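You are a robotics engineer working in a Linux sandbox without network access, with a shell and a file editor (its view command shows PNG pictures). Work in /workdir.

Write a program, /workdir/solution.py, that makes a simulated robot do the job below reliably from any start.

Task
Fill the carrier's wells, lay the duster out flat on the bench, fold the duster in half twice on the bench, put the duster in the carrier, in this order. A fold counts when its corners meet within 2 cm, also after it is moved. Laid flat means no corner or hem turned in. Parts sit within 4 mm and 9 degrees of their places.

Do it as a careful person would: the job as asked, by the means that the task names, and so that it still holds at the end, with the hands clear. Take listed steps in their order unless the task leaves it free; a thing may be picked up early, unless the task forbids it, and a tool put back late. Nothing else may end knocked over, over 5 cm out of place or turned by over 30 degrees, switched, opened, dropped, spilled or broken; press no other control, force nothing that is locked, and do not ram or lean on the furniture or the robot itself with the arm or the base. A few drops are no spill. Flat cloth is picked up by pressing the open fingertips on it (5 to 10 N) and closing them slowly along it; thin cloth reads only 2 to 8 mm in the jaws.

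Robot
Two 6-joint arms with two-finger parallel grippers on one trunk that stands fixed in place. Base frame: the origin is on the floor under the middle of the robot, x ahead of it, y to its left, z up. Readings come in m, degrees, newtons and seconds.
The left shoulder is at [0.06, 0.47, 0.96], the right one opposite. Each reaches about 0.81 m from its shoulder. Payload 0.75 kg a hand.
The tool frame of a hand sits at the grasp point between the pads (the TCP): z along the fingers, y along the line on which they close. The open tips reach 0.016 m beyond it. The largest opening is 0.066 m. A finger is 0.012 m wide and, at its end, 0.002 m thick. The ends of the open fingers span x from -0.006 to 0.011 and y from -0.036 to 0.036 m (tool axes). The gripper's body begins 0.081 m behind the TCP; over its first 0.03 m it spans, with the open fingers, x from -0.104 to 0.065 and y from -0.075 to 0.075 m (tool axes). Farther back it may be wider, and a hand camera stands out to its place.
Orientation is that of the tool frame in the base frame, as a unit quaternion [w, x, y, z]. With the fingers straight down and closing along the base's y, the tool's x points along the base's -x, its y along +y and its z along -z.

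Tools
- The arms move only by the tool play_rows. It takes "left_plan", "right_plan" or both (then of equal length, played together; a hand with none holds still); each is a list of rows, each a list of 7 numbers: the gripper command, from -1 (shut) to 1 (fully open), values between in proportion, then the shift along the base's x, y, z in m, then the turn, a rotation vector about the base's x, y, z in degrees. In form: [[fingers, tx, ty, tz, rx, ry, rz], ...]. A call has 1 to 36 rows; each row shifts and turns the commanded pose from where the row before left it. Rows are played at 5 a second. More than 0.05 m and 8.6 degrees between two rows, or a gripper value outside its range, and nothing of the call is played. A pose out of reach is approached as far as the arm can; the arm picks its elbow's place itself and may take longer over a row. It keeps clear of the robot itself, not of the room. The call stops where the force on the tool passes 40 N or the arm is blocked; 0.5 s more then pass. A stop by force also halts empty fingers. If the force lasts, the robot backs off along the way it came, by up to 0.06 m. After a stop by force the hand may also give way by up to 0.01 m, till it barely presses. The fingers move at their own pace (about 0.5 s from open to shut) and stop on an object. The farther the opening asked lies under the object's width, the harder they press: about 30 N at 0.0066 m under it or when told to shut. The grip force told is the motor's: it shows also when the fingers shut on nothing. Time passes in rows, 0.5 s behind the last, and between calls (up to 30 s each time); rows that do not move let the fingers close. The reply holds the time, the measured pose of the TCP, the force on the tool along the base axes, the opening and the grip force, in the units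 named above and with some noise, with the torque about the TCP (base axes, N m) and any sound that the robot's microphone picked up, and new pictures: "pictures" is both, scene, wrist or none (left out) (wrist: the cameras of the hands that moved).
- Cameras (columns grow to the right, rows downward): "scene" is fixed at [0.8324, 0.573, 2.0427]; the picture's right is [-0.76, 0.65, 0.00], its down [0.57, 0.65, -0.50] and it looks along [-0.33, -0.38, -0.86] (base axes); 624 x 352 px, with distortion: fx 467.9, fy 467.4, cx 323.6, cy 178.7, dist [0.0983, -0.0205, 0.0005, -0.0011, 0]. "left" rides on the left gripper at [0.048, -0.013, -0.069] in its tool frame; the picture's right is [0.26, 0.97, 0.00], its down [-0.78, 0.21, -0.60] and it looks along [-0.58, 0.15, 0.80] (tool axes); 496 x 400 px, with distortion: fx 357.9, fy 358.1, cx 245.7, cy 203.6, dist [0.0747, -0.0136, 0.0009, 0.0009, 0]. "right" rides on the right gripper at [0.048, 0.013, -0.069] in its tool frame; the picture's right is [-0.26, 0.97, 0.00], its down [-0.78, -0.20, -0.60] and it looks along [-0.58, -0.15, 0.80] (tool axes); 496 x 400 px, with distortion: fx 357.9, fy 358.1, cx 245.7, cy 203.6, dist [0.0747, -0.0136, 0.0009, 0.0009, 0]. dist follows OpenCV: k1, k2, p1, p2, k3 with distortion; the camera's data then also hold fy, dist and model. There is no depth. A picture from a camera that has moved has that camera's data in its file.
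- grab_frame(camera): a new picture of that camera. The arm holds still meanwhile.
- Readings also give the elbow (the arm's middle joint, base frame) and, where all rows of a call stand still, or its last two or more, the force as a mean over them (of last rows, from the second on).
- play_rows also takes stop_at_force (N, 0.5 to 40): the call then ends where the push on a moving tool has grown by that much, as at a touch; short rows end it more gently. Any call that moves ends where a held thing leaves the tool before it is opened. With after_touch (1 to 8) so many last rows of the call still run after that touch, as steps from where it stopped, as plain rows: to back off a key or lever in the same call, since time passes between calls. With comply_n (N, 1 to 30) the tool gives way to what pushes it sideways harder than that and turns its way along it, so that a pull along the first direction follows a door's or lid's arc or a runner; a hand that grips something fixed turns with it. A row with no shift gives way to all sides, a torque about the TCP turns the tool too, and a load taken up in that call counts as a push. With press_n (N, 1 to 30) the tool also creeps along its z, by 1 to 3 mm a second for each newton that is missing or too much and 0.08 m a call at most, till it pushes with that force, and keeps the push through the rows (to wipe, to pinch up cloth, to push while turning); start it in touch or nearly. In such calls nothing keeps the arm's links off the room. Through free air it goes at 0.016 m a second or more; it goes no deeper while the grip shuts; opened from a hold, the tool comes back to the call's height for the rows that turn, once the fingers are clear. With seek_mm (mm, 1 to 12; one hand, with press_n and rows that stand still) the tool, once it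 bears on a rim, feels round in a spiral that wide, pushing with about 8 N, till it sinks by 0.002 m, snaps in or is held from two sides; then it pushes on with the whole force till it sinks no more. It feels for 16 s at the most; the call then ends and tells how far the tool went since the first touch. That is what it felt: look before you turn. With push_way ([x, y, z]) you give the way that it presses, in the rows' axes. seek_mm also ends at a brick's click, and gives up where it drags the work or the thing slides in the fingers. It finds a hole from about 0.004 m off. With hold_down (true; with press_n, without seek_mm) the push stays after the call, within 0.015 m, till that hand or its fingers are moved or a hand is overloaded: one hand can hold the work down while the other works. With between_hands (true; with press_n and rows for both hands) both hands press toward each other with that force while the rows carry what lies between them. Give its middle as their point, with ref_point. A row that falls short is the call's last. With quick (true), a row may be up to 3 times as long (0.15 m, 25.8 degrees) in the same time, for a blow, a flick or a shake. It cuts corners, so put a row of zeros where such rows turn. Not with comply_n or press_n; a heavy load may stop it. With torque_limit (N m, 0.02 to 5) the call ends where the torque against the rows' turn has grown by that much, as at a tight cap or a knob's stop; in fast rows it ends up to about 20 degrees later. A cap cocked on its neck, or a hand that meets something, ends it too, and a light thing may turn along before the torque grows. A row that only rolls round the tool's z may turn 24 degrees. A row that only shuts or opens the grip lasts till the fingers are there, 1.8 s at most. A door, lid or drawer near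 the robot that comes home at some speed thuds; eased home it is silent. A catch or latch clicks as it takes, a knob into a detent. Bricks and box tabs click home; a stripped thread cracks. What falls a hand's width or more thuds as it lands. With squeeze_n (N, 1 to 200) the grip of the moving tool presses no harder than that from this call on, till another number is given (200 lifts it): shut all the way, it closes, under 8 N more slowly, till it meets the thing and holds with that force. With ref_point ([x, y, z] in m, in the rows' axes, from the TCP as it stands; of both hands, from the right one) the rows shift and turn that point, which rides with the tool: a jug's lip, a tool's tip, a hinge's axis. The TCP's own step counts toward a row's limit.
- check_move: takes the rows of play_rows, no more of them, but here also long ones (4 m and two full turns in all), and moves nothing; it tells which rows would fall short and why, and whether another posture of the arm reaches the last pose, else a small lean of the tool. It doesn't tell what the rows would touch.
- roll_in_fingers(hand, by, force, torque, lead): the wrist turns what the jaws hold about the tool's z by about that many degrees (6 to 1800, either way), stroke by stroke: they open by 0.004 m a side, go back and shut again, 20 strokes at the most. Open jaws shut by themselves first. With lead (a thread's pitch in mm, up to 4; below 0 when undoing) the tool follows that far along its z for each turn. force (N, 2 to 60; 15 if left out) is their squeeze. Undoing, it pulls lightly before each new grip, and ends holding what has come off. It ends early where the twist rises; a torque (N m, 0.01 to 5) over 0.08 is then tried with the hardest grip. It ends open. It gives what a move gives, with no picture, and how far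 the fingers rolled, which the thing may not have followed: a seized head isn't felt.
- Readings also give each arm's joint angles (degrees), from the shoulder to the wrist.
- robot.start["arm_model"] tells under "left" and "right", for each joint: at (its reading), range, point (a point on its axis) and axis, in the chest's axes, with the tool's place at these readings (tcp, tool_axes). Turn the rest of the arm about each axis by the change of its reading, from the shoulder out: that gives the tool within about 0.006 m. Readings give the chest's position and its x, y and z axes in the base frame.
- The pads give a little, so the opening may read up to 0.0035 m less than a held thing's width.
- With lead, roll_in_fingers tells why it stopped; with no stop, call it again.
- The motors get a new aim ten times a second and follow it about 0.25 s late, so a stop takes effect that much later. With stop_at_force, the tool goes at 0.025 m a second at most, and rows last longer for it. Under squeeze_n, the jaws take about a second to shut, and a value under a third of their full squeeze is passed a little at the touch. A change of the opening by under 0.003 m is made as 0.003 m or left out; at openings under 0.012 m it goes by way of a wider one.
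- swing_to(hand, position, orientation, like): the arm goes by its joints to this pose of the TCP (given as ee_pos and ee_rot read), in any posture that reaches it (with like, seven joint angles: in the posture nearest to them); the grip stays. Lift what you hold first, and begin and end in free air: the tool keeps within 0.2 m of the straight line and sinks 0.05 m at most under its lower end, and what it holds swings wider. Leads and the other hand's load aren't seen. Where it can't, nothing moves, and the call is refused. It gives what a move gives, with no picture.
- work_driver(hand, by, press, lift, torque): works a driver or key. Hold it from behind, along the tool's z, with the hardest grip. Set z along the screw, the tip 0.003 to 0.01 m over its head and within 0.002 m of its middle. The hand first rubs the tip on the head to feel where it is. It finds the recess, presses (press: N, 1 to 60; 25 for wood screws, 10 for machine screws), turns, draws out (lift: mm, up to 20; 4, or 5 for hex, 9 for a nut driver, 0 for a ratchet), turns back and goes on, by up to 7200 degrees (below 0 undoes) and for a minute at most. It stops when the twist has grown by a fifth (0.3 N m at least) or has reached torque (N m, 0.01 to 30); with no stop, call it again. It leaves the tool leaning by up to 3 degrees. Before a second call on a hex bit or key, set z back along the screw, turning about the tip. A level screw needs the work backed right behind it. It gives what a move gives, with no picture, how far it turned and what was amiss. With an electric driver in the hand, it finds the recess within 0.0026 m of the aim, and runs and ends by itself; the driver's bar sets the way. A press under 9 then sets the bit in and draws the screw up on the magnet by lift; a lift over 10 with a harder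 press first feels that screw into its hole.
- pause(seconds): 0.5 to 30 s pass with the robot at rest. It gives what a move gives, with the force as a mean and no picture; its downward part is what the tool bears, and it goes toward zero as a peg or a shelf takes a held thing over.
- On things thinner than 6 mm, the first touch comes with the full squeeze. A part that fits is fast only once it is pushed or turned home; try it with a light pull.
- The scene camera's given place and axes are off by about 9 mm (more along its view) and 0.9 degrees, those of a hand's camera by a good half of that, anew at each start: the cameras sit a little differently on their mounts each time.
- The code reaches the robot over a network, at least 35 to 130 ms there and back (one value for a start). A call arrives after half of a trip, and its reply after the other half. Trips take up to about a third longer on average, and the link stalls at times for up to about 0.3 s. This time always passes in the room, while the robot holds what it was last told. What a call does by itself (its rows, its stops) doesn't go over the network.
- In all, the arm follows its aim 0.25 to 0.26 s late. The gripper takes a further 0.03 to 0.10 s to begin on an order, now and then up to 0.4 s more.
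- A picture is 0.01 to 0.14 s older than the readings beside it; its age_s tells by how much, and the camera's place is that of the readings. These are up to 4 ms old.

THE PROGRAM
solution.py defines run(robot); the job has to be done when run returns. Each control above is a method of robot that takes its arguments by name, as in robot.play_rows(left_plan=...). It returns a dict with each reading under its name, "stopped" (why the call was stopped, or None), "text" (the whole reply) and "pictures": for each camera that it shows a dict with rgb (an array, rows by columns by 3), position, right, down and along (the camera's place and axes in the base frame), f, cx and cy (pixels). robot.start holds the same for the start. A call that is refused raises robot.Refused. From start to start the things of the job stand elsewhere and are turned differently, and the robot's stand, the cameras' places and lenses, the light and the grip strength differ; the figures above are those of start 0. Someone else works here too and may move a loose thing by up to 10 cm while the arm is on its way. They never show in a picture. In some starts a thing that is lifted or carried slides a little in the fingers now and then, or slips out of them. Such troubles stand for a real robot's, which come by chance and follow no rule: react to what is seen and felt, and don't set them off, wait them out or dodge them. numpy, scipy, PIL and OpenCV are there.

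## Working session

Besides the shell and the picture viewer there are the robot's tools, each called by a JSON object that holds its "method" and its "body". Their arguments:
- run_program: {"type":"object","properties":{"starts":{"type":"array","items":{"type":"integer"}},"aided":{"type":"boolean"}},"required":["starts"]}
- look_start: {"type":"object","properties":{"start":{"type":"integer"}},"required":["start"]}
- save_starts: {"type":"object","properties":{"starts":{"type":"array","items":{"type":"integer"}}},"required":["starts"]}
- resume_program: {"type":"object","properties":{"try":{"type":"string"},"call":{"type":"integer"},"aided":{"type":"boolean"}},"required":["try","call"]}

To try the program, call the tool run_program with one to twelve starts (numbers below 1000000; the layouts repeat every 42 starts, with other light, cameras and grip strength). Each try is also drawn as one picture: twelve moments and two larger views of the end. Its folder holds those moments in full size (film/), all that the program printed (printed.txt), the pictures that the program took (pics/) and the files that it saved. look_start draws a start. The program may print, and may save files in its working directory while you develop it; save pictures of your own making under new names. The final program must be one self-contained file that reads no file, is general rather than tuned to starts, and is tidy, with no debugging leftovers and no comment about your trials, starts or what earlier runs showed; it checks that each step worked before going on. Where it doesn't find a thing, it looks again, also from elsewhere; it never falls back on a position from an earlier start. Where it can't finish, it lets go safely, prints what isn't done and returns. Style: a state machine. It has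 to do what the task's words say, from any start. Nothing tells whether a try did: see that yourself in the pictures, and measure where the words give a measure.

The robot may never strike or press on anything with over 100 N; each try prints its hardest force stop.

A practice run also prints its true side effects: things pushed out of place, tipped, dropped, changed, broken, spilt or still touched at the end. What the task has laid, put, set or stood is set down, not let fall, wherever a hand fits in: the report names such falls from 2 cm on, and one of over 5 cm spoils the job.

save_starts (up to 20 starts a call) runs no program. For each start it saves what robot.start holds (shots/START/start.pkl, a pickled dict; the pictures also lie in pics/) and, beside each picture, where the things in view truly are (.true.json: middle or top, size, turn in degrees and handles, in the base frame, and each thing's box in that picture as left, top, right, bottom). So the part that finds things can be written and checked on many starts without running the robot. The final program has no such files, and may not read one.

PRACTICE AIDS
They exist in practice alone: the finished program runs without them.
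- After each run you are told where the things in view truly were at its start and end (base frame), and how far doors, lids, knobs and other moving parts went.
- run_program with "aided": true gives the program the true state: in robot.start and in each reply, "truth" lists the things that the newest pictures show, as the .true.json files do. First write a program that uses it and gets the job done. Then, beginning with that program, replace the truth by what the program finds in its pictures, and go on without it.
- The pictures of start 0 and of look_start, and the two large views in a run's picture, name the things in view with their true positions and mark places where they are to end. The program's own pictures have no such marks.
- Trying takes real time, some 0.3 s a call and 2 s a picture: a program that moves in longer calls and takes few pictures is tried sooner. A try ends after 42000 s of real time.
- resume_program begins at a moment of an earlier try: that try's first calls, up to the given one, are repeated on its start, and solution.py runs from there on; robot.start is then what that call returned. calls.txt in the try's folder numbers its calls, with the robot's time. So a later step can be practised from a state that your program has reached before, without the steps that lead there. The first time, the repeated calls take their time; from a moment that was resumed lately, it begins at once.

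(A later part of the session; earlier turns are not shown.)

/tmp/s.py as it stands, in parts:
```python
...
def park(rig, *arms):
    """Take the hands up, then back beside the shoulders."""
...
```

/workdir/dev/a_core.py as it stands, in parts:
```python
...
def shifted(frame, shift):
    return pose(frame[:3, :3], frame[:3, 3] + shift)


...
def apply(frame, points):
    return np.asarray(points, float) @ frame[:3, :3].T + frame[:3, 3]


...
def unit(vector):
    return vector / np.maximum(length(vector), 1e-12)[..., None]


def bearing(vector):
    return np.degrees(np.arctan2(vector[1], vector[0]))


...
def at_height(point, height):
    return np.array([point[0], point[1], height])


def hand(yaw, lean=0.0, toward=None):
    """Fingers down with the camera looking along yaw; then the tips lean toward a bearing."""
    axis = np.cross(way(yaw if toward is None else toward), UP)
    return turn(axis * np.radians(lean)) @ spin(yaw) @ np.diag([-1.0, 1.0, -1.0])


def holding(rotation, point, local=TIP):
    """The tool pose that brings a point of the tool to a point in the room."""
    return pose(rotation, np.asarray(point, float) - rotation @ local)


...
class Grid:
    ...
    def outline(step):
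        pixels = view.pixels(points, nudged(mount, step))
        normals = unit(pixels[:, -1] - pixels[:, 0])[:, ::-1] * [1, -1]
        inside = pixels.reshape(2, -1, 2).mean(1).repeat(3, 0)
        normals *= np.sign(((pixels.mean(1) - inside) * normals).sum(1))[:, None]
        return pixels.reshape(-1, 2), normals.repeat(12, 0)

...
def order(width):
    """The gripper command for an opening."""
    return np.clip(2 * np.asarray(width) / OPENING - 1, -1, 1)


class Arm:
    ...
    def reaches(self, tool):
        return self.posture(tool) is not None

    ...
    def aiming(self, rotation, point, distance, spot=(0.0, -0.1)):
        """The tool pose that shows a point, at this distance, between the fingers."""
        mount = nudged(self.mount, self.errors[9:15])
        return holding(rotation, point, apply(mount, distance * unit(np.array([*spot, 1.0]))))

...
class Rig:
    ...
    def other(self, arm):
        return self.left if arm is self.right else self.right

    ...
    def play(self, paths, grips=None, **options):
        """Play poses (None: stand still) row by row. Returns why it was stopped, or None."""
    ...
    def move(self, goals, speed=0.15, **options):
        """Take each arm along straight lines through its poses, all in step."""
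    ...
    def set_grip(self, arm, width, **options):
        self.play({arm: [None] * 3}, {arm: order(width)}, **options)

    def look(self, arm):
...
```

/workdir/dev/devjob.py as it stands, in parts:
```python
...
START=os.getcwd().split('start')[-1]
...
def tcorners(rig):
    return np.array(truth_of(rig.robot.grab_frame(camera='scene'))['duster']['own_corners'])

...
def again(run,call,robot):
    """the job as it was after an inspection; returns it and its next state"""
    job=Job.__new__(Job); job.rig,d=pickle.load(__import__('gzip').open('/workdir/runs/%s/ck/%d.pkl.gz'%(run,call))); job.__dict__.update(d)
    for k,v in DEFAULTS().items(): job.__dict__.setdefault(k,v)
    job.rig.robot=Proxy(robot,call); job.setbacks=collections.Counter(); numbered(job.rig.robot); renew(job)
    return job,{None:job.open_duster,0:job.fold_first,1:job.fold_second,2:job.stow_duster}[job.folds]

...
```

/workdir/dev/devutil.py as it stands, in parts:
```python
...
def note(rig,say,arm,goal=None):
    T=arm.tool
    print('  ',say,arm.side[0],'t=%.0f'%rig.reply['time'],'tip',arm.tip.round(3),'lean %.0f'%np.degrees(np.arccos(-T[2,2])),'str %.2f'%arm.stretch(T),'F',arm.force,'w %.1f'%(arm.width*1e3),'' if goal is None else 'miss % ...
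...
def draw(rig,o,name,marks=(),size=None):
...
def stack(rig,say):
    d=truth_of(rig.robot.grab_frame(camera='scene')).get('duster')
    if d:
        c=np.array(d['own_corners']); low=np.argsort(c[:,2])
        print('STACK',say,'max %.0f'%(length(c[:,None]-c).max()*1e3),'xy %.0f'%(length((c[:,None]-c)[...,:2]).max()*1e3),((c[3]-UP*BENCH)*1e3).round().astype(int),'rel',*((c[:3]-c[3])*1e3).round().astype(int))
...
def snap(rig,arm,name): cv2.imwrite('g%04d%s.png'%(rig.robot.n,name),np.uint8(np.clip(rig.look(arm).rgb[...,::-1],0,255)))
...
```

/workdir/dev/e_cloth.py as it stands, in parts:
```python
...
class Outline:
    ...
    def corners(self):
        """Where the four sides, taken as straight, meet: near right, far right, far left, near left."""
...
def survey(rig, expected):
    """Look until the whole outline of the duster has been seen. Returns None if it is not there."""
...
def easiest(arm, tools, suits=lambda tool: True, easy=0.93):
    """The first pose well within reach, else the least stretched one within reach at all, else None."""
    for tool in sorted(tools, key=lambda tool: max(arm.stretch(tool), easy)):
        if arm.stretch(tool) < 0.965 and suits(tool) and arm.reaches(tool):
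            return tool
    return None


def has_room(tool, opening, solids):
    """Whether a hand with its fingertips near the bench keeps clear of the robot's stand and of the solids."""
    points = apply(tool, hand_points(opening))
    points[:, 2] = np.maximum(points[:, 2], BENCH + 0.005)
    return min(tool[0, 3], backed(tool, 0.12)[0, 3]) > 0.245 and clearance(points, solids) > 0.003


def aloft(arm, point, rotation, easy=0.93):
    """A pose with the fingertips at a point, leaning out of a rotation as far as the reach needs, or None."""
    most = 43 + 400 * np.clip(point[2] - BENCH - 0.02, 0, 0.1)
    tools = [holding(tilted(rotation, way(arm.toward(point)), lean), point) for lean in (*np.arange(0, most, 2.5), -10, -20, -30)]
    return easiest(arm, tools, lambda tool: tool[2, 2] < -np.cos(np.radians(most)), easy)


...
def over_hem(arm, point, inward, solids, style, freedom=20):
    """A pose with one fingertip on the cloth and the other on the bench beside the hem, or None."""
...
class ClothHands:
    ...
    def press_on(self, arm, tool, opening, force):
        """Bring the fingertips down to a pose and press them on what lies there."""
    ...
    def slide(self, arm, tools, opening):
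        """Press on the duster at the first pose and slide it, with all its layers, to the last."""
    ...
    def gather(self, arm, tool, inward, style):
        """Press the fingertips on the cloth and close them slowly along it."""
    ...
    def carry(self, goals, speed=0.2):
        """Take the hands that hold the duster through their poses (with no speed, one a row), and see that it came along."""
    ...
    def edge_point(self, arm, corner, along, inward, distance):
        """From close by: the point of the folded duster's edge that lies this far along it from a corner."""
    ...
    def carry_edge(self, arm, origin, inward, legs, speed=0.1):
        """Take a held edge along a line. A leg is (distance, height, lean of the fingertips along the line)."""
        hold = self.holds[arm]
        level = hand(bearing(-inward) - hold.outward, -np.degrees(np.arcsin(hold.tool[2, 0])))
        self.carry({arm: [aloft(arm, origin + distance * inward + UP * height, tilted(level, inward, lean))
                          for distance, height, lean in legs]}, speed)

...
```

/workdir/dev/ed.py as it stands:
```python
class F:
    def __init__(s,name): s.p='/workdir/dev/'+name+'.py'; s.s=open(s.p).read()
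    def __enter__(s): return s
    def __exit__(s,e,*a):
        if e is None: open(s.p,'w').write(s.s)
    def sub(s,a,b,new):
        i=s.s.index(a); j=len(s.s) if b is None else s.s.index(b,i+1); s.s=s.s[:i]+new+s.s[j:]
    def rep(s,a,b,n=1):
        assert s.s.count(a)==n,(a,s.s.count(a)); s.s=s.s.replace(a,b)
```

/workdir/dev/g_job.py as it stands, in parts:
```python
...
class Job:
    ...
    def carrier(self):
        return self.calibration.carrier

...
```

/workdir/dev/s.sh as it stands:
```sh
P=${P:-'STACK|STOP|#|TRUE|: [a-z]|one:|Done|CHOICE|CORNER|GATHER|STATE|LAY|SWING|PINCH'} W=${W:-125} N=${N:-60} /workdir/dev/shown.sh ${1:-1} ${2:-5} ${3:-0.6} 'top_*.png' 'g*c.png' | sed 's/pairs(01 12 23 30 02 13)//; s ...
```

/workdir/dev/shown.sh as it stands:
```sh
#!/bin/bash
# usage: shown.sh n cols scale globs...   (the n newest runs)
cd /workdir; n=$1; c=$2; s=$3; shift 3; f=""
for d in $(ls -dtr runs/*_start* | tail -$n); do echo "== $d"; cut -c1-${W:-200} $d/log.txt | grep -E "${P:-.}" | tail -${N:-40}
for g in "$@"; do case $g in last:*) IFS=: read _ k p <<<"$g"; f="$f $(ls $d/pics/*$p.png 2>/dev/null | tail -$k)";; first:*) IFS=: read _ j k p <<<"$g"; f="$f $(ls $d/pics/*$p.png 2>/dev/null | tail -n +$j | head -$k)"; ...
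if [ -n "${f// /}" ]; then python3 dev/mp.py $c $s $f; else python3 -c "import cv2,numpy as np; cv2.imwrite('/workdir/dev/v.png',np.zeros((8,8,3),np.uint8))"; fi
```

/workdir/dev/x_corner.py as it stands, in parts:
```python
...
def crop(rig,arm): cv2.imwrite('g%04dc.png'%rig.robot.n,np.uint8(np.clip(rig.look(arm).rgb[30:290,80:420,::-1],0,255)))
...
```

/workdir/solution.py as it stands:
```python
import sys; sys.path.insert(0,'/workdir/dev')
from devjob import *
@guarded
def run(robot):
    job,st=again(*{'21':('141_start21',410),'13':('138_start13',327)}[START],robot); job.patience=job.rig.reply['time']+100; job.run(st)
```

```bash
cd /workdir; sed -n '/^def pinned/,/^def near_take/p' dev/x_pack.py | cut -c1-260; for r in $(grep -l "pinned(" runs/1[0-3]*/solution.py | cut -d/ -f2); do echo "== $r"; grep "pinned(" runs/$r/solution.py | cut -c1-200; tail -12 runs/$r/log.txt | cut -c1-130; done | head -70
```

```text
def pinned(job,k,pin=0.042,deep=0.022,back=0.004,lean=50,opening=0.04,share=0.5,wide=0.05,force=6):
    rig=job.rig; L,arm=rig.arms; q=job.outline.corners(); inward=np.cross(UP,unit(q[1]-q[0])); p=q[0]+share*(q[1]-q[0])+getattr(job,'moved',0)
    crease=close_look(rig,arm,p).edge(p,inward); print('TRIAL',k,pin,deep,back,crease)
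    rot=hand(bearing(inward)-90,lean,bearing(inward))
    def at(inset,height,width=opening): return holding(rot,crease+inset*inward+UP*height,lower_finger(rot,width))
    rig.move({arm:at(-0.06,0.06)},grips={arm:order(opening)})
    press_on(rig,L,holding(hand(bearing(-inward),44),crease+pin*inward),wide,force); rel(rig,' pinned',L)
    rig.move({arm:[at(-0.015,0.03),at(-0.015,0.009)]},speed=0.08); rig.play({arm:[None]*6},press_n=3,push_way=DOWN)
    height=apply(arm.tool,lower_finger(rot,opening))[2]-BENCH
    rig.move({arm:at(deep,height)},speed=0.04); rel(rig,' under',arm); shot(rig,arm,'%02da'%k); print(L.force,arm.force,(apply(arm.tool,lower_finger(rot,opening))-crease)*1e3)
    widths=np.r_[np.arange(opening-0.007,0.006,-0.007),0,0]
    rig.play({arm:[at(deep-back*np.clip((0.025-w)/0.015,0,1),height+0.001,max(w,0.006)) for w in widths]},{arm:order(widths)}); rel(rig,' shut',arm); shot(rig,arm,'%02db'%k)
    rig.move({L:shifted(L.tool,UP*0.03+0.01*inward)},speed=0.08); rig.move({L:backed(L.tool,0.1)}); park(rig,L); rel(rig,' free',arm)
    job.holds[arm]=Hold(arm.tool,wrap(bearing(inward)-yaw_of(arm)))
    rig.move({arm:shifted(arm.tool,UP*0.02-0.01*inward)},speed=0.06); rel(rig,' up',arm)
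def near_take(job,follow,gape=0.056,side=0.06,tl=3,lean=30,k=0):
== 107_start13
    pinned(job,0); stow_packet(rig,job.holds,job.carrier); rel(rig,'stowed',R)
506 start w 65.6 [253. 242. 367.] [282. 277.   1.] rel [3 0 1] [2 1 9] [  1 -10  16]
509 TRIAL 0 0.042 0.022 0.004 [0.369  0.1054 0.74  ]
515  pinned w 49.6 [374. 147.   9.] [282. 275.   1.] rel [4 1 1] [2 2 9] [ 2 -9 16]
519  under w 39.8 [378. 134.  21.] [282. 275.   1.] rel [4 0 1] [2 1 9] [  1 -10  16]
520 [-3.64  2.43  7.69] [-3.65 -8.32  6.24] [ 8.8056 15.7068  4.0392]
522  shut w 4.6 [364. 131.  11.] [284. 275.   1.] rel [3 0 1] [2 1 8] [  1 -10  14]
527  free w 4.5 [365. 131.  11.] [284. 275.   1.] rel [3 0 1] [1 0 8] [  0 -11  14]
529  up w 4.5 [362. 119.  26.] [280. 261.   1.] rel [2 0 2] [ 1 -1  8] [ -2 -14  14]
530    carried r t=856 tip [0.363 0.091 0.788] lean 50 str 0.82 F [ 3.5  5.  -2.6] w 4.5 miss [-0. -2. -3.] 
531    carried r t=862 tip [ 0.409 -0.287  0.841] lean 41 str 0.59 F [ 4.3  1.5 -2.9] w 4.3 miss [ -1.  -3. -11.] 
532    carried r t=864 tip [ 0.409 -0.339  0.76 ] lean 10 str 0.60 F [1.1 1.3 2.2] w 3.5 miss [ 2. -3. -2.] 
535 stowed w 29.6 [ 413. -353.  146.] [ 311. -205.    5.] rel [ 0 -7  2] [  0 -10   7] [ -4 -26  13]
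== 108_start13
    pinned(job,0); keep(job,'taken'); behind=bearing(job.carrier[:3,1]); hem=job.holds[R].hem
533    carried r t=863 tip [ 0.407 -0.22   0.833] lean 46 str 0.61 F [ 4.4  1.  -2.7] w 4.6 miss [-1. -0. -3.] 
534 leg w 4.6 [ 407. -220.   93.] [ 309. -118.    1.] rel [ 0 -4  2] [ 0 -4  3] [ -4 -18  13]
535    carried r t=865 tip [ 0.408 -0.292  0.829] lean 40 str 0.59 F [ 3.4  0.8 -3.5] w 4.5 miss [1. 2. 1.] 
536 leg w 4.5 [ 408. -292.   89.] [ 305. -211.    5.] rel [ 1 -7  2] [  0 -10   5] [ -3 -29  10]
537    carried r t=866 tip [ 0.409 -0.311  0.802] lean 25 str 0.60 F [-2.8 -0.4  0.9] w 4.2 miss [-0. -1. -2.] 
538 leg w 4.2 [ 409. -311.   62.] [ 305. -211.    5.] rel [ 1 -7  2] [  0 -11   7] [ -3 -30  11]
539    carried r t=867 tip [ 0.409 -0.336  0.774] lean 12 str 0.60 F [-3.  -1.1  2.1] w 3.8 miss [ 1. -1.  1.] 
540 leg w 3.8 [ 409. -336.   34.] [ 307. -210.    5.] rel [ 1 -7  2] [ -1 -11   7] [ -5 -31  11]
541    carried r t=869 tip [ 0.408 -0.342  0.759] lean 10 str 0.60 F [1.  0.2 3.2] w 3.8 miss [ 2. -0. -1.] 
542 leg w 3.8 [ 408. -342.   19.] [ 309. -210.    5.] rel [ 1 -7  2] [ -1 -11   7] [ -6 -30  11]
545 open w 29.8 [ 408. -343.   18.] [ 309. -207.    5.] rel [ 1 -7  2] [ -1 -10   7] [ -6 -30  11]
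548 off w 29.8 [ 413. -351.  148.] [ 309. -206.    5.] rel [ 1 -7  2] [ -1 -11   7] [ -6 -30  11]
```

```bash
cd /workdir; for r in 142 143 144 145 146 149 150 151; do echo "== $r"; grep -E "STACK" runs/${r}_start21/log.txt | grep -v back | cut -c1-120 | sed 's/STACK//; s/  */ /g'; done; tail -8 runs/149_start21/solution.py | cut -c1-200;  tail -6 runs/150_start21/solution.py | cut -c1-200
```

```text
== 142
== 143
== 144
450 end max 8 xy 8 [320 234 1] rel [2 2 1] [2 8 2] [-2 1 4]
== 145
== 146
== 149
428 A down w 50.9 D [ 1 1 -5 -1] S [ 4 6 10 2] Z [1 2 3 6] tip 18 6
432 A half w 23.0 D [14 13 14 13] S [ 7 9 14 6] Z [1 2 3 9] tip 28 5
435 A shut w 9.6 D [32 33 32 31] S [10 11 16 7] Z [ 1 3 4 12] tip 40 6
438 A up w 9.3 D [22 16 43 41] S [11 10 7 -3] Z [10 17 49 58] tip 48 53
444 A off w 24.3 D [13 9 22 4] S [13 11 13 9] Z [ 3 5 5 10] tip -11 99
456 B down w 51.2 D [ 7 3 16 -2] S [7 7 8 3] Z [3 4 5 9] tip 21 7
460 B half w 24.6 D [17 17 25 16] S [ 9 9 10 6] Z [ 4 6 4 11] tip 32 5
463 B shut w 4.5 D [40 40 43 40] S [10 10 12 17] Z [ 8 9 6 22] tip 47 6
467 B up w 4.2 D [47 47 48 46] S [4 3 6 7] Z [53 54 52 67] tip 52 52
473 B off w 24.3 D [ 1 2 17 -3] S [ 7 9 10 8] Z [ 2 5 5 12] tip -7 103
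482 C down w 40.6 D [ 2 2 16 -1] S [3 6 7 5] Z [ 1 2 3 12] tip 16 6
486 C half w 25.3 D [ 9 9 17 6] S [ 6 8 10 9] Z [ 1 2 3 16] tip 24 6
489 C shut w 3.5 D [25 29 28 24] S [ 8 11 12 17] Z [ 2 3 6 22] tip 33 7
492 C up w 3.2 D [ 6 4 33 31] S [ 7 6 8 11] Z [13 21 54 71] tip 37 54
498 C off w 24.3 D [ -5 -9 3 -14] S [ 9 9 11 7] Z [ 4 6 5 13] tip -9 101
== 150
433 A w 9.9 9.6 push -7 [1 0 1] drag -52 [ 1 1 -19]
467 B w 10.9 10.6 push -3 [-1 0 -1] drag -55 [-1 0 -2]
502 C w 4.2 3.8 push -6 [0 0 0] drag -79 [1 1 1]
== 151
426 (0.06, 1.0, 5, 20) [3.5] [ 0 0 -7]
440 (0.05, 1.0, 6, 20) [10.9 10.6 9. 8.6] [ 0 0 -10]
454 (0.04, 1.0, 7, 20) [11.2 10.9 10.9 10.9] [ 1 0 -8]
463 (0.032, 1.0, 8, 20) [3.8] [ 0 0 -10]
472 (0.066, 1.0, 5, 20) [3.8] [ 0 0 -8]
482 (0.055, 1.0, 5, 20) [3.2] [ 3 5 -4]
488 w 2.9 drag -61 [ 3 4 -4]
import sys; sys.path.insert(0,'/workdir/dev')
from x_corner import *
@guarded
def run(robot):
    job,st=again('148_start21',419,robot); job.hands.solids=[]
    watch(job,'A',Pinch(0.05,1.0,8,8))
    watch(job,'B',Pinch(0.05,1.0,10,10),pin=0.105)
    watch(job,'C',Pinch(0.04,1.0,7,15))
@guarded
def run(robot):
    job,st=again('141_start21',410,robot)
    pinned(job,'A',Pinch(0.06,1.0,5,20))
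    pinned(job,'B',Pinch(0.06,1.0,7,20))
    pinned(job,'C',Pinch(0.06,1.0,3.5,14),pin=0.042,back=False)
```

```bash
cd /workdir; sed -n '/^def near_take/,/^def crease_take/p' dev/x_pack.py | cut -c1-230; for r in $(grep -l "near_take(" runs/1[0-3]*/solution.py | cut -d/ -f2); do echo "== $r"; grep "near_take(" runs/$r/solution.py | cut -c1-160; grep -v carried runs/$r/log.txt | tail -8 | cut -c1-120| sed 's/  */ /g'; done | head -50; sed -n '/^def turn_packet/,/^def corner_trial/p' dev/x_corner.py | cut -c1-250; for r in 137 138; do grep -E "STACK|PINCH r|TRUE" runs/${r}_start13/log.txt | tail -6 | cut -c1-130 | sed 's/  */ /g'; done
```

```text
def near_take(job,follow,gape=0.056,side=0.06,tl=3,lean=30,k=0):
    rig=job.rig; L,R=rig.arms; q=job.outline.corners(); X=unit(q[1]-q[0]); Y=np.cross(UP,X); stack(rig,'start')
    p=close_look(rig,L,q[3]-side*Y).edge(q[3]-side*Y,X); yaw=bearing(-Y)
    def at(x,z,back=tl): return holding(turn(np.cross(X,UP)*np.radians(back))@hand(yaw,lean),p+x*X+UP*z)
    pinch(rig,L,at(gape/2-0.008,0),X,gape,follow); stack(rig,'pinched'); snap(rig,L,'a')
    rig.move({L:[at(0.07,0.08),at(0.14,0.15),at(0.18,0.18)]},speed=0.08); stack(rig,'hang'); rig.robot.pause(seconds=1.0)
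    rig.move({L:[at(0.18,0.135),at(0.14,0.08),at(0.09,0.04,10),at(0.072,0.016,15)]},speed=0.08); stack(rig,'low'); print('w',L.width)
    rig.set_grip(L,GAPE); rig.move({L:[at(0.06,0.016,-8),at(0.02,0.016,-8),at(0.02,0.1,0)]},speed=0.08); stack(rig,'off')
def crease_take(job,follow,gape=0.06,tl=3,share=0.5):
== 123_start13
    for i in range(2): near_take(job,1.0); job.inspect_duster()
537 STACK pinched max 20 xy 13 [340 265 33] rel [-5 6 6] [-11 6 14] [-2 -4 19]
540 STACK hang max 20 xy 13 [481 282 183] rel [-5 6 6] [-9 7 14] [-2 -4 19]
543 STACK low max 20 xy 14 [364 268 15] rel [-7 6 5] [-13 6 12] [-5 -3 19]
543 w 0.0064
546 STACK off max 27 xy 27 [334 264 1] rel [-3 5 1] [-3 9 1] [-13 -16 0]
549 SHAPE area 0.0285 sides [166. 169. 178. 165.] corners [ -5. -4. 0. -17.] strays [ -5. -2. -9. -14.] [2. 5. 2
549 TRUE open 0.27 top 0.766 pairs(01 12 23 30 02 13) [ 4. 27. 21. 6. 23. 10.] z [2. 2. 1. 1.]
549 STATE folds None t=888
== 124_start13
    for i in range(2): near_take(job,1.0); job.inspect_duster()
528 STACK pinched max 62 xy 31 [302 258 1] rel [20 5 42] [30 8 54] [27 -2 45]
531 STACK hang max 247 xy 144 [350 203 1] rel [113 69 190] [124 73 201] [121 64 192]
534 STACK low max 46 xy 29 [337 247 1] rel [ 8 21 19] [17 24 35] [16 16 27]
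534 w 0.0128
537 STACK off max 25 xy 25 [335 246 1] rel [ 3 23 0] [ 3 25 1] [-13 10 0]
540 SHAPE area 0.0284 sides [170. 155. 176. 172.] corners [ -9. 6. 0. -15.] strays [ -5. -2. -12. -7.] [8. 6. 3
540 TRUE open 0.26 top 0.774 pairs(01 12 23 30 02 13) [ 2. 22. 16. 23. 21. 25.] z [1. 2. 1. 1.]
540 STATE folds None t=888
def turn_packet(job):
    h=job.hands; rig=job.rig; L=rig.left; q=job.outline.corners(); X=unit(q[1]-q[0]); m=q.mean(0); park(rig,rig.right)
    goal=apply(lane(job.carrier,0.3,0.03),(SIDE/4,SIDE/4,0)); a=np.linspace(bearing(X),90+bearing(job.carrier[:3,0]),5)
    h.slide(L,[aloft(L,c-0.04*way(b),hand(b-90)) for c,b in zip(np.linspace(m,goal,5),a)],OPENING); job.expected=goal; stack(rig,'turned')
def corner_trial(job,name,style,lip=0.008,into=True,force=7,pics=True,R=None):
327 TRUE open 0.25 top 0.771 pairs(01 12 23 30 02 13) [10. 10. 10. 4. 7. 10.] z [3. 4. 6. 1.]
328 STACK packet max 10 xy 10 [308 126 1] rel [ 0 -3 2] [9 1 3] [ 4 -8 5]
337 PINCH r t=541 tip [0.398 0.026 0.763] lean 15 str 0.92 F [ 1.1 1.2 -3.2] w 3.2 
341 STACK taken max 18 xy 18 [294 133 1] rel [ 1 -2 2] [10 2 4] [ 4 -15 6]
345 STACK STOWED max 18 xy 18 [ 297 -242 5] rel [ 1 -4 2] [12 0 5] [ 5 -17 5]
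347 TRUE open 0.26 top 0.773 pairs(01 12 23 30 02 13) [12. 18. 18. 5. 14. 13.] z [ 7. 10. 10. 5.]
```

```bash
cd /workdir/dev; cat > x_along.py <<'E'
from x_corner import *
def along_take(job,name,gape=0.05,inset=0.009,force=7,pics=True,arm=None,share=0.5):
    h=job.hands; rig=job.rig; R=arm or rig.right; q=job.outline.corners(); X=unit(q[1]-q[0]); Y=np.cross(UP,X); park(rig,rig.other(R))
    p=h.edge_point(R,q[0],X,Y,SIDE/2*share); stack(rig,name+' start')
    T=easiest(R,[holding(hand(bearing(Y),lean),p+inset*Y) for lean in range(0,46,3)],lambda t:has_room(t,gape,h.solids),0.95)
    h.gather(R,T,X,Pinch(gape,0,0,0)); stack(rig,' shut')
    if pics: crop(rig,R)
    rig.move({R:shifted(R.tool,UP*0.025)},speed=0.08); lean0=np.degrees(np.arccos(-T[2,2]))
    def go(o,legs,speed=0.07,Y=Y): h.carry({R:[aloft(R,o+d*Y+UP*z,hand(bearing(Y),lean0+l),0.95) for d,z,l in legs]},speed)
    return p,Y,go
def cycle(job,name,gape=0.05,inset=0.009,**k):
    h=job.hands; rig=job.rig; R=rig.right; L=rig.left; c0=tcorners(rig); q=job.outline.corners()
    p,Y,go=along_take(job,name,gape,inset,**k)
    go(p,[(0.015,0.06,15),(-0.03,0.062,15)]); stack(rig,' drawn w %.1f'%(R.width*1e3)); crop(rig,R)
    go(p,[(0.012,0.055,10),(0.02,0.03,0)]); d=c0[3]-tcorners(rig)[3]; a=q[2:].mean(0)-d-0.025*Y
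    h.slide(L,[holding(hand(bearing(Y)-90,40,bearing(-Y)),at_height(s,BENCH)) for s in (a,a+0.85*d)],0.0); park(rig,L)
    go(p,[(0.01,0.012,0)]); rig.set_grip(R,gape); go(p,[(0.005,0.08,0)]); stack(rig,' back')
def stow(job,name,gape=0.05,inset=0.009,**k):
    h=job.hands; rig=job.rig; R=rig.right; p,Y,go=along_take(job,name,gape,inset,**k); goal=apply(job.carrier,COMPARTMENT); B=job.carrier[:3,1]
    go(p,[(0.015,0.062,15)]); stack(rig,' up w %.1f'%(R.width*1e3)); crop(rig,R)
    h.carry({R:[aloft(R,goal+d*B+UP*z,hand(bearing(B),l),0.95) for d,z,l in [(0.13,0.062,30),(0.09,0.055,30),(0.04,0.03,30),(-0.01,0.02,15),(-0.075,0.016,-8)]]},0.07); stack(rig,' in w %.1f'%(R.width*1e3)); crop(rig,R)
    rig.set_grip(R,gape); rig.move({R:shifted(R.tool,UP*0.11)},speed=0.08); stack(rig,' off'); snap(rig,R,'c')
E
cat > ../solution.py <<'E'
import sys; sys.path.insert(0,'/workdir/dev')
from x_along import *
@guarded
def run(robot):
    job,st=again('154_start21',449,robot); stow(job,'A')
E
```

```text
(no output)
```

{"method": "resume_program", "body": {"try": "154_start21", "call": 448, "aided": true}}

```text
start 21: the program ran to its end; ended at 840 s after 22 calls; force stops 0; side effects: none; picture: runs/155_start21/film.png
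truly, at the start (base frame, m): screen spray middle [0.56, -0.301, 0.796], turned -95.0 degrees; contact cleaner middle [0.571, -0.172, 0.791], turned -95.0 degrees; dusting brush middle [0.582, -0.047, 0.784], turned -95.0 degrees; heat paste middle [0.554, -0.366, 0.767], turned -95.0 degrees; solder dispenser middle [0.565, -0.237, 0.775], turned -95.0 degrees; fuse pack middle [0.576, -0.107, 0.77], turned -95.0 degrees; duster middle [0.501, 0.265, 0.761], its own corners [[0.476, 0.273, 0.741], [0.418, 0.207, 0.761], [0.625, 0.231, 0.741], [0.544, 0.368, 0.742]], 24% lying open; carrier top [0.38, -0.115, 0.744], turned -93.0 degrees; folded blue t-shirt middle [0.426, -0.588, 0.769], turned -92.0 degrees; folded blue t-shirt middle [0.432, -0.595, 0.749], turned -95.0 degrees
truly, at the end (base frame, m): screen spray middle [0.436, -0.264, 0.796], turned -59.0 degrees; contact cleaner middle [0.433, -0.327, 0.791], turned -110.0 degrees; dusting brush middle [0.369, -0.26, 0.784], turned -148.0 degrees; heat paste middle [0.365, -0.323, 0.767], turned -100.0 degrees; solder dispenser middle [0.298, -0.257, 0.775], turned -78.0 degrees; fuse pack middle [0.294, -0.318, 0.77], turned -94.0 degrees; duster middle [0.374, -0.116, 0.748], its own corners [[0.32, -0.014, 0.749], [0.321, -0.012, 0.751], [0.3, -0.044, 0.751], [0.316, -0.018, 0.745]], 27% lying open; bench top [0.568, -0.111, 0.74], turned -93.0 degrees; carrier top [0.373, -0.116, 0.744], turned -94.0 degrees; house-call carrier middle [0.369, -0.18, 0.757], turned -94.0 degrees; long steel tray middle [0.568, -0.207, 0.746], turned -95.0 degrees; blue plug middle [0.347, 0.689, 0.746], turned -93.0 degrees; white plug middle [0.347, 0.744, 0.746], turned -93.0 degrees; blue lead middle [0.477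, 0.68, 0.743]; white lead middle [0.481, 0.734, 0.743]; yellow plug middle [0.359, 0.798, 0.746], turned -93.0 degrees
```

```bash
cd /workdir; dev/s.sh 1 4 0.9
```

```text
== runs/155_start21
453 STACK A start max 9 xy 9 [313 234 1] rel [2 3 1] [1 9 2] [-3 1 4]
458 PINCH r t=826 lean 20 w 2.6 
459 STACK shut max 19 xy 19 [312 230 1] rel [1 3 1] [0 6 3] [ -4 -13 4]
463 STACK up w 2.2 max 37 xy 37 [316 230 1] rel [2 3 2] [2 6 4] [-11 -29 6]
466 STACK in w 2.2 max 40 xy 40 [316 -18 5] rel [3 4 4] [5 6 6] [-16 -28 6]
470 STACK off max 38 xy 38 [316 -18 5] rel [4 4 4] [5 6 6] [-16 -26 6]
```

View /workdir/dev/v.png

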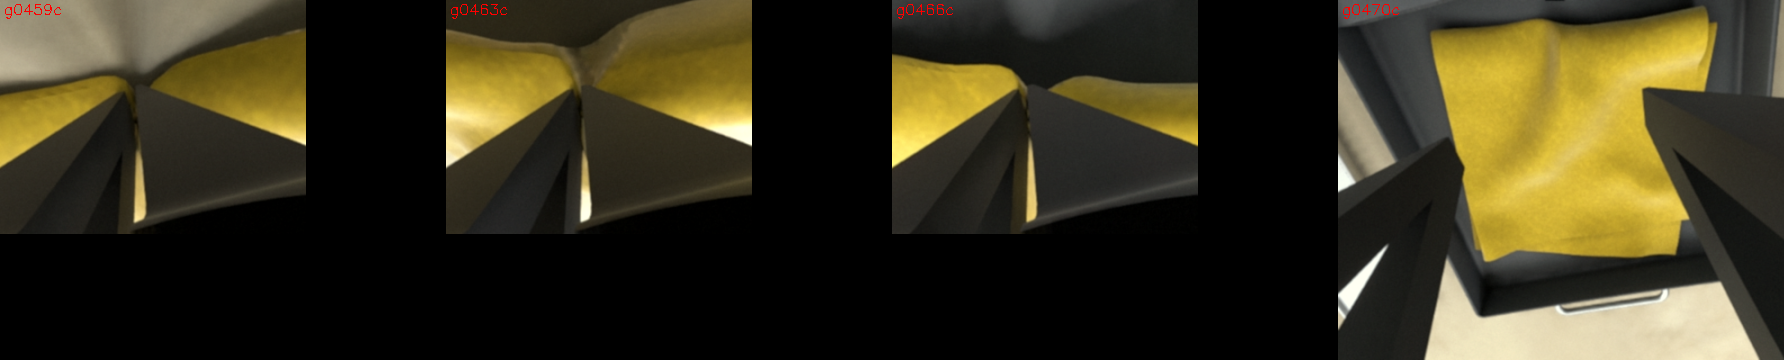

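```bash
cd /workdir/dev; cat > x_face.py <<'E'
from x_corner import *
def face_take(job,name,gape=0.06,depth=0.027,tl=42,z=0.022,wide=0.022,pin=0.115,pics=True):
    h=job.hands; rig=job.rig; R=rig.right; L=rig.left; q=job.outline.corners(); X=unit(q[1]-q[0]); Y=np.cross(UP,X); park(rig,L)
    p=h.edge_point(R,q[0],X,Y,SIDE/4); stack(rig,name+' start'); style=Pinch(gape,1.0,0.3/gape,18); T=over_hem(R,p,Y,h.solids,style)
    P=easiest(L,[holding(hand(yaw,45,yaw-90),p+pin*Y) for yaw in bearing(Y)-np.arange(88,120,5)])
    rig.move({R:shifted(T,0.08*UP-0.03*Y)}); h.press_on(L,P,0,5); h.gather(R,T,Y,style)
    if pics: crop(rig,R)
    def at(d,z,w,t=tl,o=p,Y=Y): return holding(hand(bearing(Y)-90,t,bearing(Y)),o+d*Y+UP*z,TIP-(0,w/2,0))
    d0=gape-LIP; rig.move({R:at(d0,z,R.width)},speed=0.06); note(rig,'PINCH up',R)
    if pics: crop(rig,R)
    W=np.linspace(R.width,wide,4)[1:]; rig.play({R:[at(d0,z,w) for w in W]},{R:order(W)}); rig.move({R:at(depth+0.003,z,wide)},speed=0.04)
    if pics: crop(rig,R)
    W=np.r_[np.linspace(wide,0,5)[1:],0]; rig.play({R:[at(depth+0.003,z,max(w,0.004)) for w in W]},{R:order(W)}); note(rig,'PINCH again',R)
    if pics: crop(rig,R)
    rig.move({L:[shifted(P,UP*0.03),shifted(P,0.12*(UP+Y))]},speed=0.1); stack(rig,' free'); return p,Y,at
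def stow(job,name,**k):
    h=job.hands; rig=job.rig; R=rig.right; p,Y,at=face_take(job,name,**k); goal=apply(job.carrier,COMPARTMENT); B=job.carrier[:3,1]
    h.carry({R:[at(0.02,0.055,0.004)]},0.07); stack(rig,' up w %.1f'%(R.width*1e3))
    h.carry({R:[at(d,z,0.004,t,goal,B) for d,z,t in [(0.15,0.055,42),(0.1,0.05,42),(0.06,0.03,40),(0.02,0.018,25),(-0.06,0.015,5)]]},0.07); stack(rig,' in w %.1f'%(R.width*1e3))
    rig.set_grip(R,0.025); rig.move({R:[at(d,z,0.025,t,goal,B) for d,z,t in [(-0.085,0.018,0),(-0.095,0.04,-10),(-0.09,0.12,-15)]]},speed=0.08); stack(rig,' off'); snap(rig,R,'c')
E
cat > ../solution.py <<'E'
import sys; sys.path.insert(0,'/workdir/dev')
from x_face import *
@guarded
def run(robot):
    job,st=again('154_start21',449,robot); stow(job,'A')
E
```

```text
(no output)
```

{"method": "resume_program", "body": {"try": "154_start21", "call": 448, "aided": true}}

```text
start 21: the program ran to its end; ended at 854 s after 32 calls; force stops 0; side effects: none; picture: runs/156_start21/film.png
truly, at the start (base frame, m): screen spray middle [0.56, -0.301, 0.796], turned -95.0 degrees; contact cleaner middle [0.571, -0.172, 0.791], turned -95.0 degrees; dusting brush middle [0.582, -0.047, 0.784], turned -95.0 degrees; heat paste middle [0.554, -0.366, 0.767], turned -95.0 degrees; solder dispenser middle [0.565, -0.237, 0.775], turned -95.0 degrees; fuse pack middle [0.576, -0.107, 0.77], turned -95.0 degrees; duster middle [0.501, 0.265, 0.761], its own corners [[0.476, 0.273, 0.741], [0.418, 0.207, 0.761], [0.625, 0.231, 0.741], [0.544, 0.368, 0.742]], 24% lying open; carrier top [0.38, -0.115, 0.744], turned -93.0 degrees; folded blue t-shirt middle [0.426, -0.588, 0.769], turned -92.0 degrees; folded blue t-shirt middle [0.432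, -0.595, 0.749], turned -95.0 degrees
truly, at the end (base frame, m): screen spray middle [0.436, -0.264, 0.796], turned -59.0 degrees; contact cleaner middle [0.433, -0.327, 0.791], turned -110.0 degrees; dusting brush middle [0.369, -0.26, 0.784], turned -148.0 degrees; heat paste middle [0.365, -0.323, 0.767], turned -100.0 degrees; solder dispenser middle [0.298, -0.257, 0.775], turned -78.0 degrees; fuse pack middle [0.294, -0.318, 0.77], turned -94.0 degrees; duster middle [0.367, -0.109, 0.748], its own corners [[0.289, -0.027, 0.746], [0.29, -0.023, 0.748], [0.281, -0.044, 0.75], [0.288, -0.029, 0.745]], 27% lying open; bench top [0.568, -0.111, 0.74], turned -93.0 degrees; carrier top [0.373, -0.116, 0.744], turned -94.0 degrees; house-call carrier middle [0.369, -0.18, 0.757], turned -94.0 degrees; long steel tray middle [0.568, -0.207, 0.746], turned -95.0 degrees; blue lead middle [0.477, 0.68, 0.743]; folded blue t-shirt middle [0.426, -0.588, 0.769], turned -92.0 degrees; blue plug middle [0.608, 0.673, 0.746], turned -93.0 degrees; folded blue t-shirt middle [0.432, -0.595, 0.749], turned -95.0 degrees; white lead middle [0.481, 0.734, 0.743]
```

```bash
cd /workdir; dev/s.sh 1 5 0.75
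```

```text
== runs/156_start21
453 STACK A start max 9 xy 9 [313 234 1] rel [2 3 1] [1 9 2] [-3 1 4]
463 PINCH r t=831 lean 31 w 10.2 
465 PINCH up r t=834 lean 42 w 9.3 
470 PINCH again r t=840 lean 42 w 10.9 
473 STACK free max 10 xy 10 [315 232 1] rel [1 2 1] [0 8 2] [-4 -1 4]
475 STACK up w 10.9 max 14 xy 14 [311 215 1] rel [1 3 1] [0 8 2] [-4 -5 5]
477 STACK in w 10.6 max 23 xy 23 [288 -29 5] rel [1 2 1] [2 6 3] [ -7 -15 5]
480 STACK off max 23 xy 23 [288 -29 5] rel [1 2 1] [2 6 3] [ -7 -15 5]
```

View /workdir/dev/v.png

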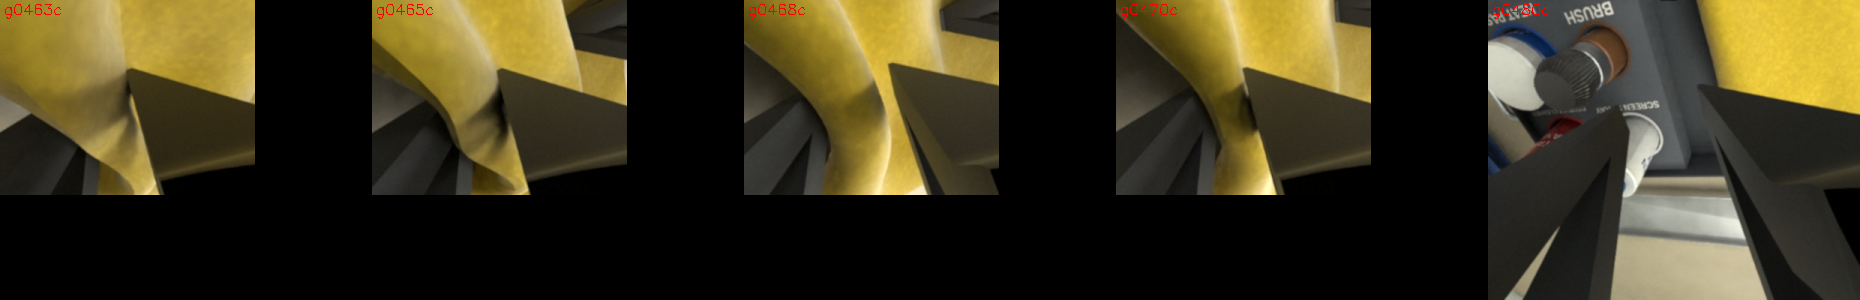

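```bash
cd /workdir/dev; cat >> x_face.py <<'E'
def eye(job,arm,point,dist=0.3,yaw=-35,lean=35):
    rig=job.rig
    for l,d in itertools.product((lean,lean+10,lean-10,lean-20,lean+20),(dist,dist+0.05,dist+0.1)):
        T=arm.aiming(hand(yaw,l),point,d,(0.0,-0.25))
        if arm.reaches(T) and T[2,3]>BENCH+0.06 and (T[0,3]>0.22 or T[2,3]>BENCH+0.15): rig.move({arm:T},speed=0.25,grips={arm:1}); break
    cv2.imwrite('g%04dc.png'%rig.robot.n,np.uint8(np.clip(rig.look(arm).rgb[0:250,60:440,::-1],0,255)))
def stow_watch(job,name,**k):
    h=job.hands; rig=job.rig; R=rig.right; L=rig.left; p,Y,at=face_take(job,name,**k); goal=apply(job.carrier,COMPARTMENT); B=job.carrier[:3,1]
    h.carry({R:[at(0.02,0.055,0.004)]},0.07); stack(rig,' up w %.1f'%(R.width*1e3))
    for d,z,t in [(0.18,0.055,42),(0.14,0.055,42),(0.1,0.05,42),(0.06,0.03,40),(0.02,0.018,25),(-0.02,0.016,15),(-0.06,0.015,5)]:
        h.carry({R:[at(d,z,0.004,t,goal,B)]},0.07); stack(rig,' at %.2f'%d); eye(job,L,at_height(R.tip+0.05*B,BENCH+0.02),0.28,-70,5)
    rig.set_grip(R,0.025); rig.move({R:[at(d,z,0.025,t,goal,B) for d,z,t in [(-0.085,0.018,0),(-0.095,0.04,-10),(-0.09,0.12,-15)]]},speed=0.08); stack(rig,' off'); draw(rig,survey(rig,goal),'end')
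E
sed -i 's/stow(job/stow_watch(job/; s/'"'A')/'A',pics=False)/" ../solution.py; cat ../solution.py | tail -1
```

```text
    job,st=again('154_start21',449,robot); stow_watch(job,'A',pics=False)
```

{"method": "resume_program", "body": {"try": "154_start21", "call": 448, "aided": true}}

```text
start 21: the program ran to its end; ended at 876 s after 58 calls; force stops 0; side effects: none; picture: runs/157_start21/film.png
truly, at the start (base frame, m): screen spray middle [0.56, -0.301, 0.796], turned -95.0 degrees; contact cleaner middle [0.571, -0.172, 0.791], turned -95.0 degrees; dusting brush middle [0.582, -0.047, 0.784], turned -95.0 degrees; heat paste middle [0.554, -0.366, 0.767], turned -95.0 degrees; solder dispenser middle [0.565, -0.237, 0.775], turned -95.0 degrees; fuse pack middle [0.576, -0.107, 0.77], turned -95.0 degrees; duster middle [0.501, 0.265, 0.761], its own corners [[0.476, 0.273, 0.741], [0.418, 0.207, 0.761], [0.625, 0.231, 0.741], [0.544, 0.368, 0.742]], 24% lying open; carrier top [0.38, -0.115, 0.744], turned -93.0 degrees; folded blue t-shirt middle [0.426, -0.588, 0.769], turned -92.0 degrees; folded blue t-shirt middle [0.432, -0.595, 0.749], turned -95.0 degrees
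truly, at the end (base frame, m): screen spray middle [0.436, -0.264, 0.796], turned -59.0 degrees; contact cleaner middle [0.433, -0.327, 0.791], turned -110.0 degrees; dusting brush middle [0.369, -0.26, 0.784], turned -148.0 degrees; heat paste middle [0.365, -0.323, 0.767], turned -100.0 degrees; solder dispenser middle [0.298, -0.257, 0.775], turned -78.0 degrees; fuse pack middle [0.294, -0.318, 0.77], turned -94.0 degrees; duster middle [0.366, -0.104, 0.748], its own corners [[0.295, -0.015, 0.747], [0.297, -0.012, 0.749], [0.284, -0.034, 0.749], [0.294, -0.017, 0.745]], 27% lying open; bench top [0.568, -0.111, 0.74], turned -93.0 degrees; carrier top [0.373, -0.116, 0.744], turned -94.0 degrees; blue plug middle [0.347, 0.689, 0.746], turned -93.0 degrees; white plug middle [0.347, 0.744, 0.746], turned -93.0 degrees; blue lead middle [0.477, 0.68, 0.743]; white lead middle [0.481, 0.734, 0.743]; yellow plug middle [0.359, 0.798, 0.746], turned -93.0 degrees; house-call carrier middle [0.369, -0.18, 0.757], turned -94.0 degrees; yellow lead middle [0.484, 0.79, 0.743]
```

```bash
cd /workdir; dev/s.sh 1 4 1.0
```

```text
== runs/157_start21
453 STACK A start max 9 xy 9 [313 234 1] rel [2 3 1] [1 9 2] [-3 1 4]
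463 PINCH r t=831 lean 31 w 4.2 
464 PINCH up r t=833 lean 41 w 3.8 
467 PINCH again r t=837 lean 42 w 10.9 
469 STACK free max 9 xy 9 [315 234 1] rel [1 2 1] [1 8 2] [-3 0 4]
471 STACK up w 10.9 max 16 xy 15 [312 218 1] rel [1 2 1] [1 8 2] [-5 -6 5]
473 STACK at 0.18 max 17 xy 17 [308 197 1] rel [2 3 1] [1 8 2] [-5 -8 5]
477 STACK at 0.14 max 20 xy 20 [304 156 1] rel [1 2 1] [0 8 2] [ -7 -11 4]
481 STACK at 0.10 max 25 xy 25 [302 125 1] rel [2 2 2] [1 8 3] [ -9 -15 3]
485 STACK at 0.06 max 26 xy 26 [303 94 1] rel [1 3 1] [2 7 3] [-10 -16 3]
489 STACK at 0.02 max 30 xy 18 [295 40 1] rel [2 3 2] [2 6 3] [-10 -8 27]
493 STACK at -0.02 max 22 xy 13 [293 0 32] rel [2 0 4] [ 5 1 12] [-7 -5 -6]
497 STACK at -0.06 max 25 xy 25 [294 -17 5] rel [1 2 2] [3 5 4] [ -9 -17 4]
502 STACK off max 26 xy 26 [294 -17 5] rel [1 2 2] [3 5 4] [-10 -17 4]
507 TRUE open 0.27 top 0.769 [ 4 26 20 3 22 7] z [7 9 9 5]
```

View /workdir/dev/v.png

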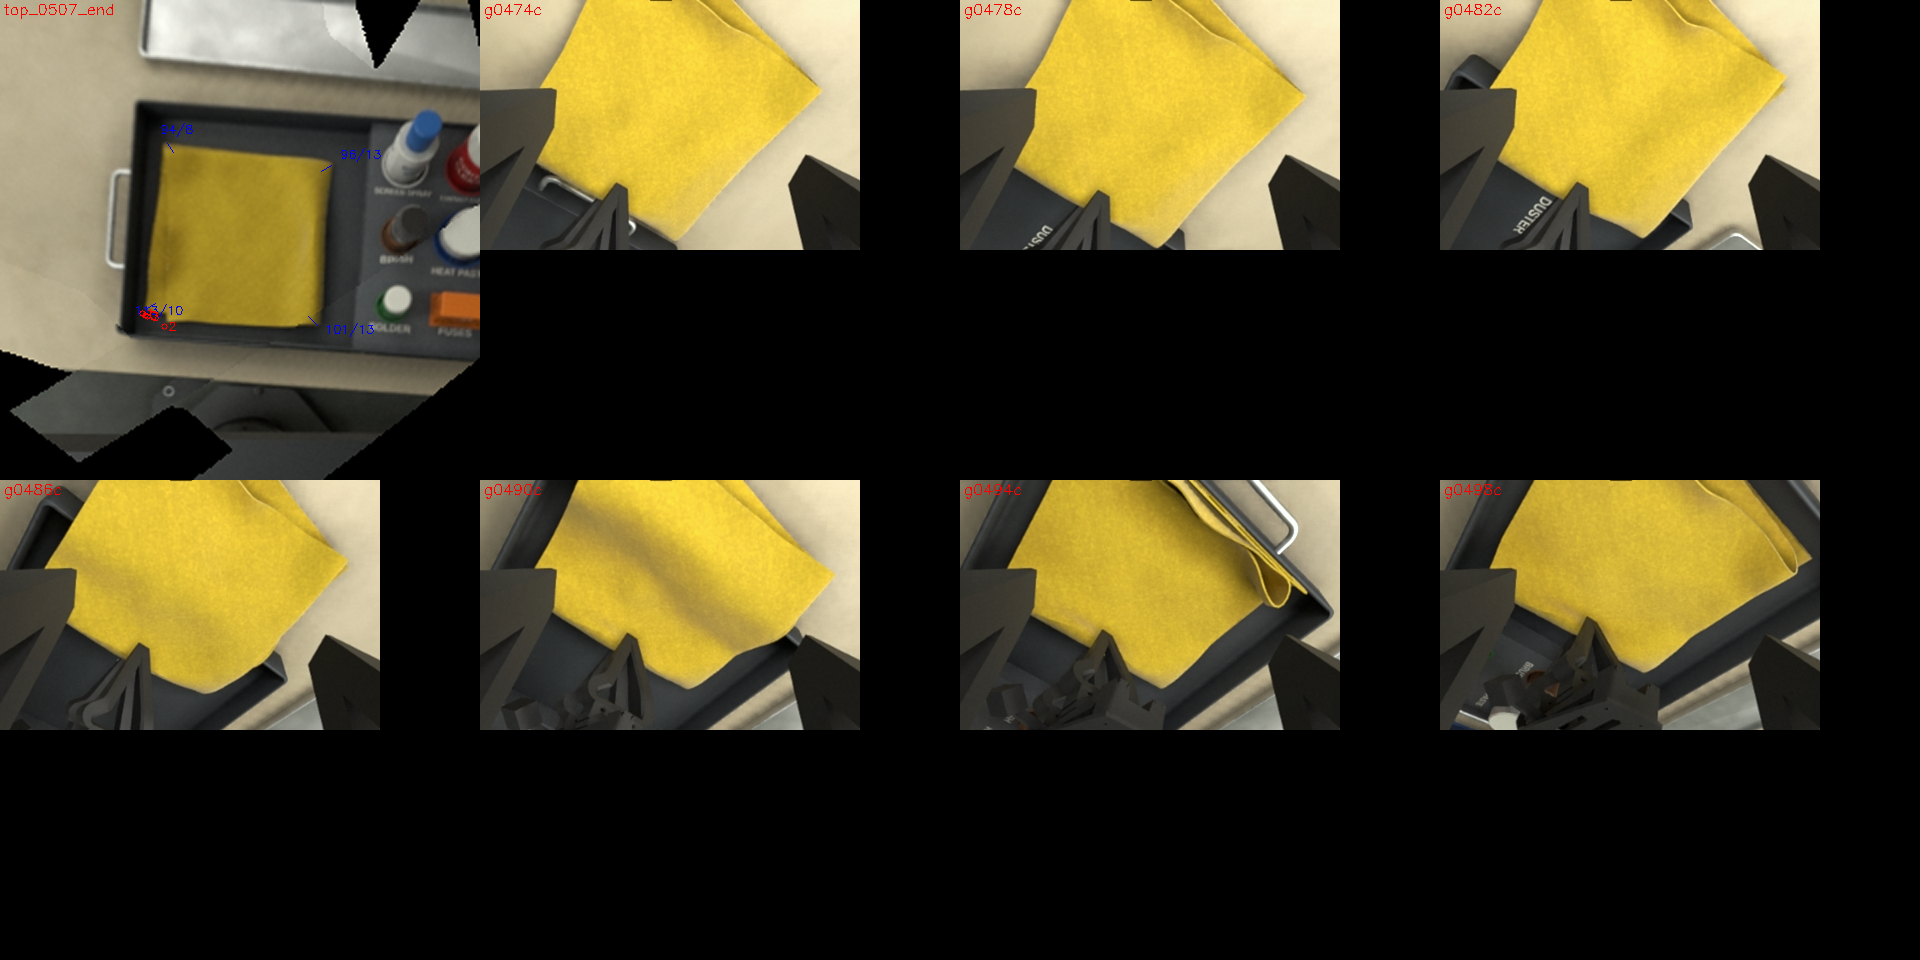

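```bash
cd /workdir/dev; cat > /tmp/e.py <<'E'
from ed import F
with F('e_cloth') as f:
    f.rep("(0.06, 0.034, 0.066, 0.055, 0.03, 0.046, 0.063, 0.036)]","(0.06, 0.066, 0.055, 0.063, 0.058) * 2]",1)
    f.rep("""                if 3 * HELD < arm.width < TIGHT:
                    self.holds""","""                if arm.width < TIGHT:
                    rig.move({arm: shifted(arm.tool, 0.015 * UP + 0.002 * inward)}, speed=0.06)
                    note(rig, 'PINCH up', arm)  # DEV
                if 3.3 * HELD < arm.width < TIGHT:
                    self.holds""",1)
    f.rep("""        self.carry({arm: [shifted(arm.tool, UP * 0.025)]}, speed=0.08)
        self.carry_edge(arm, point, inward, [(0.05""","""        self.carry_edge(arm, point, inward, [(0.05""",1)
    f.rep("""        self.holds.clear()


class Opener""","""        self.holds.clear()
        stack(self.rig, 'stowed')  # DEV


class Opener""",1)
E
PYTHONPATH=. python3 /tmp/e.py
cat > ../solution.py <<'E'
import sys; sys.path.insert(0,'/workdir/dev')
from devjob import *
@guarded
def run(robot):
    job,st=again(*{'21':('154_start21',449),'13':('138_start13',327)}[START],robot); job.patience=job.rig.reply['time']+130; job.run(st)
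E
```

```text
(no output)
```

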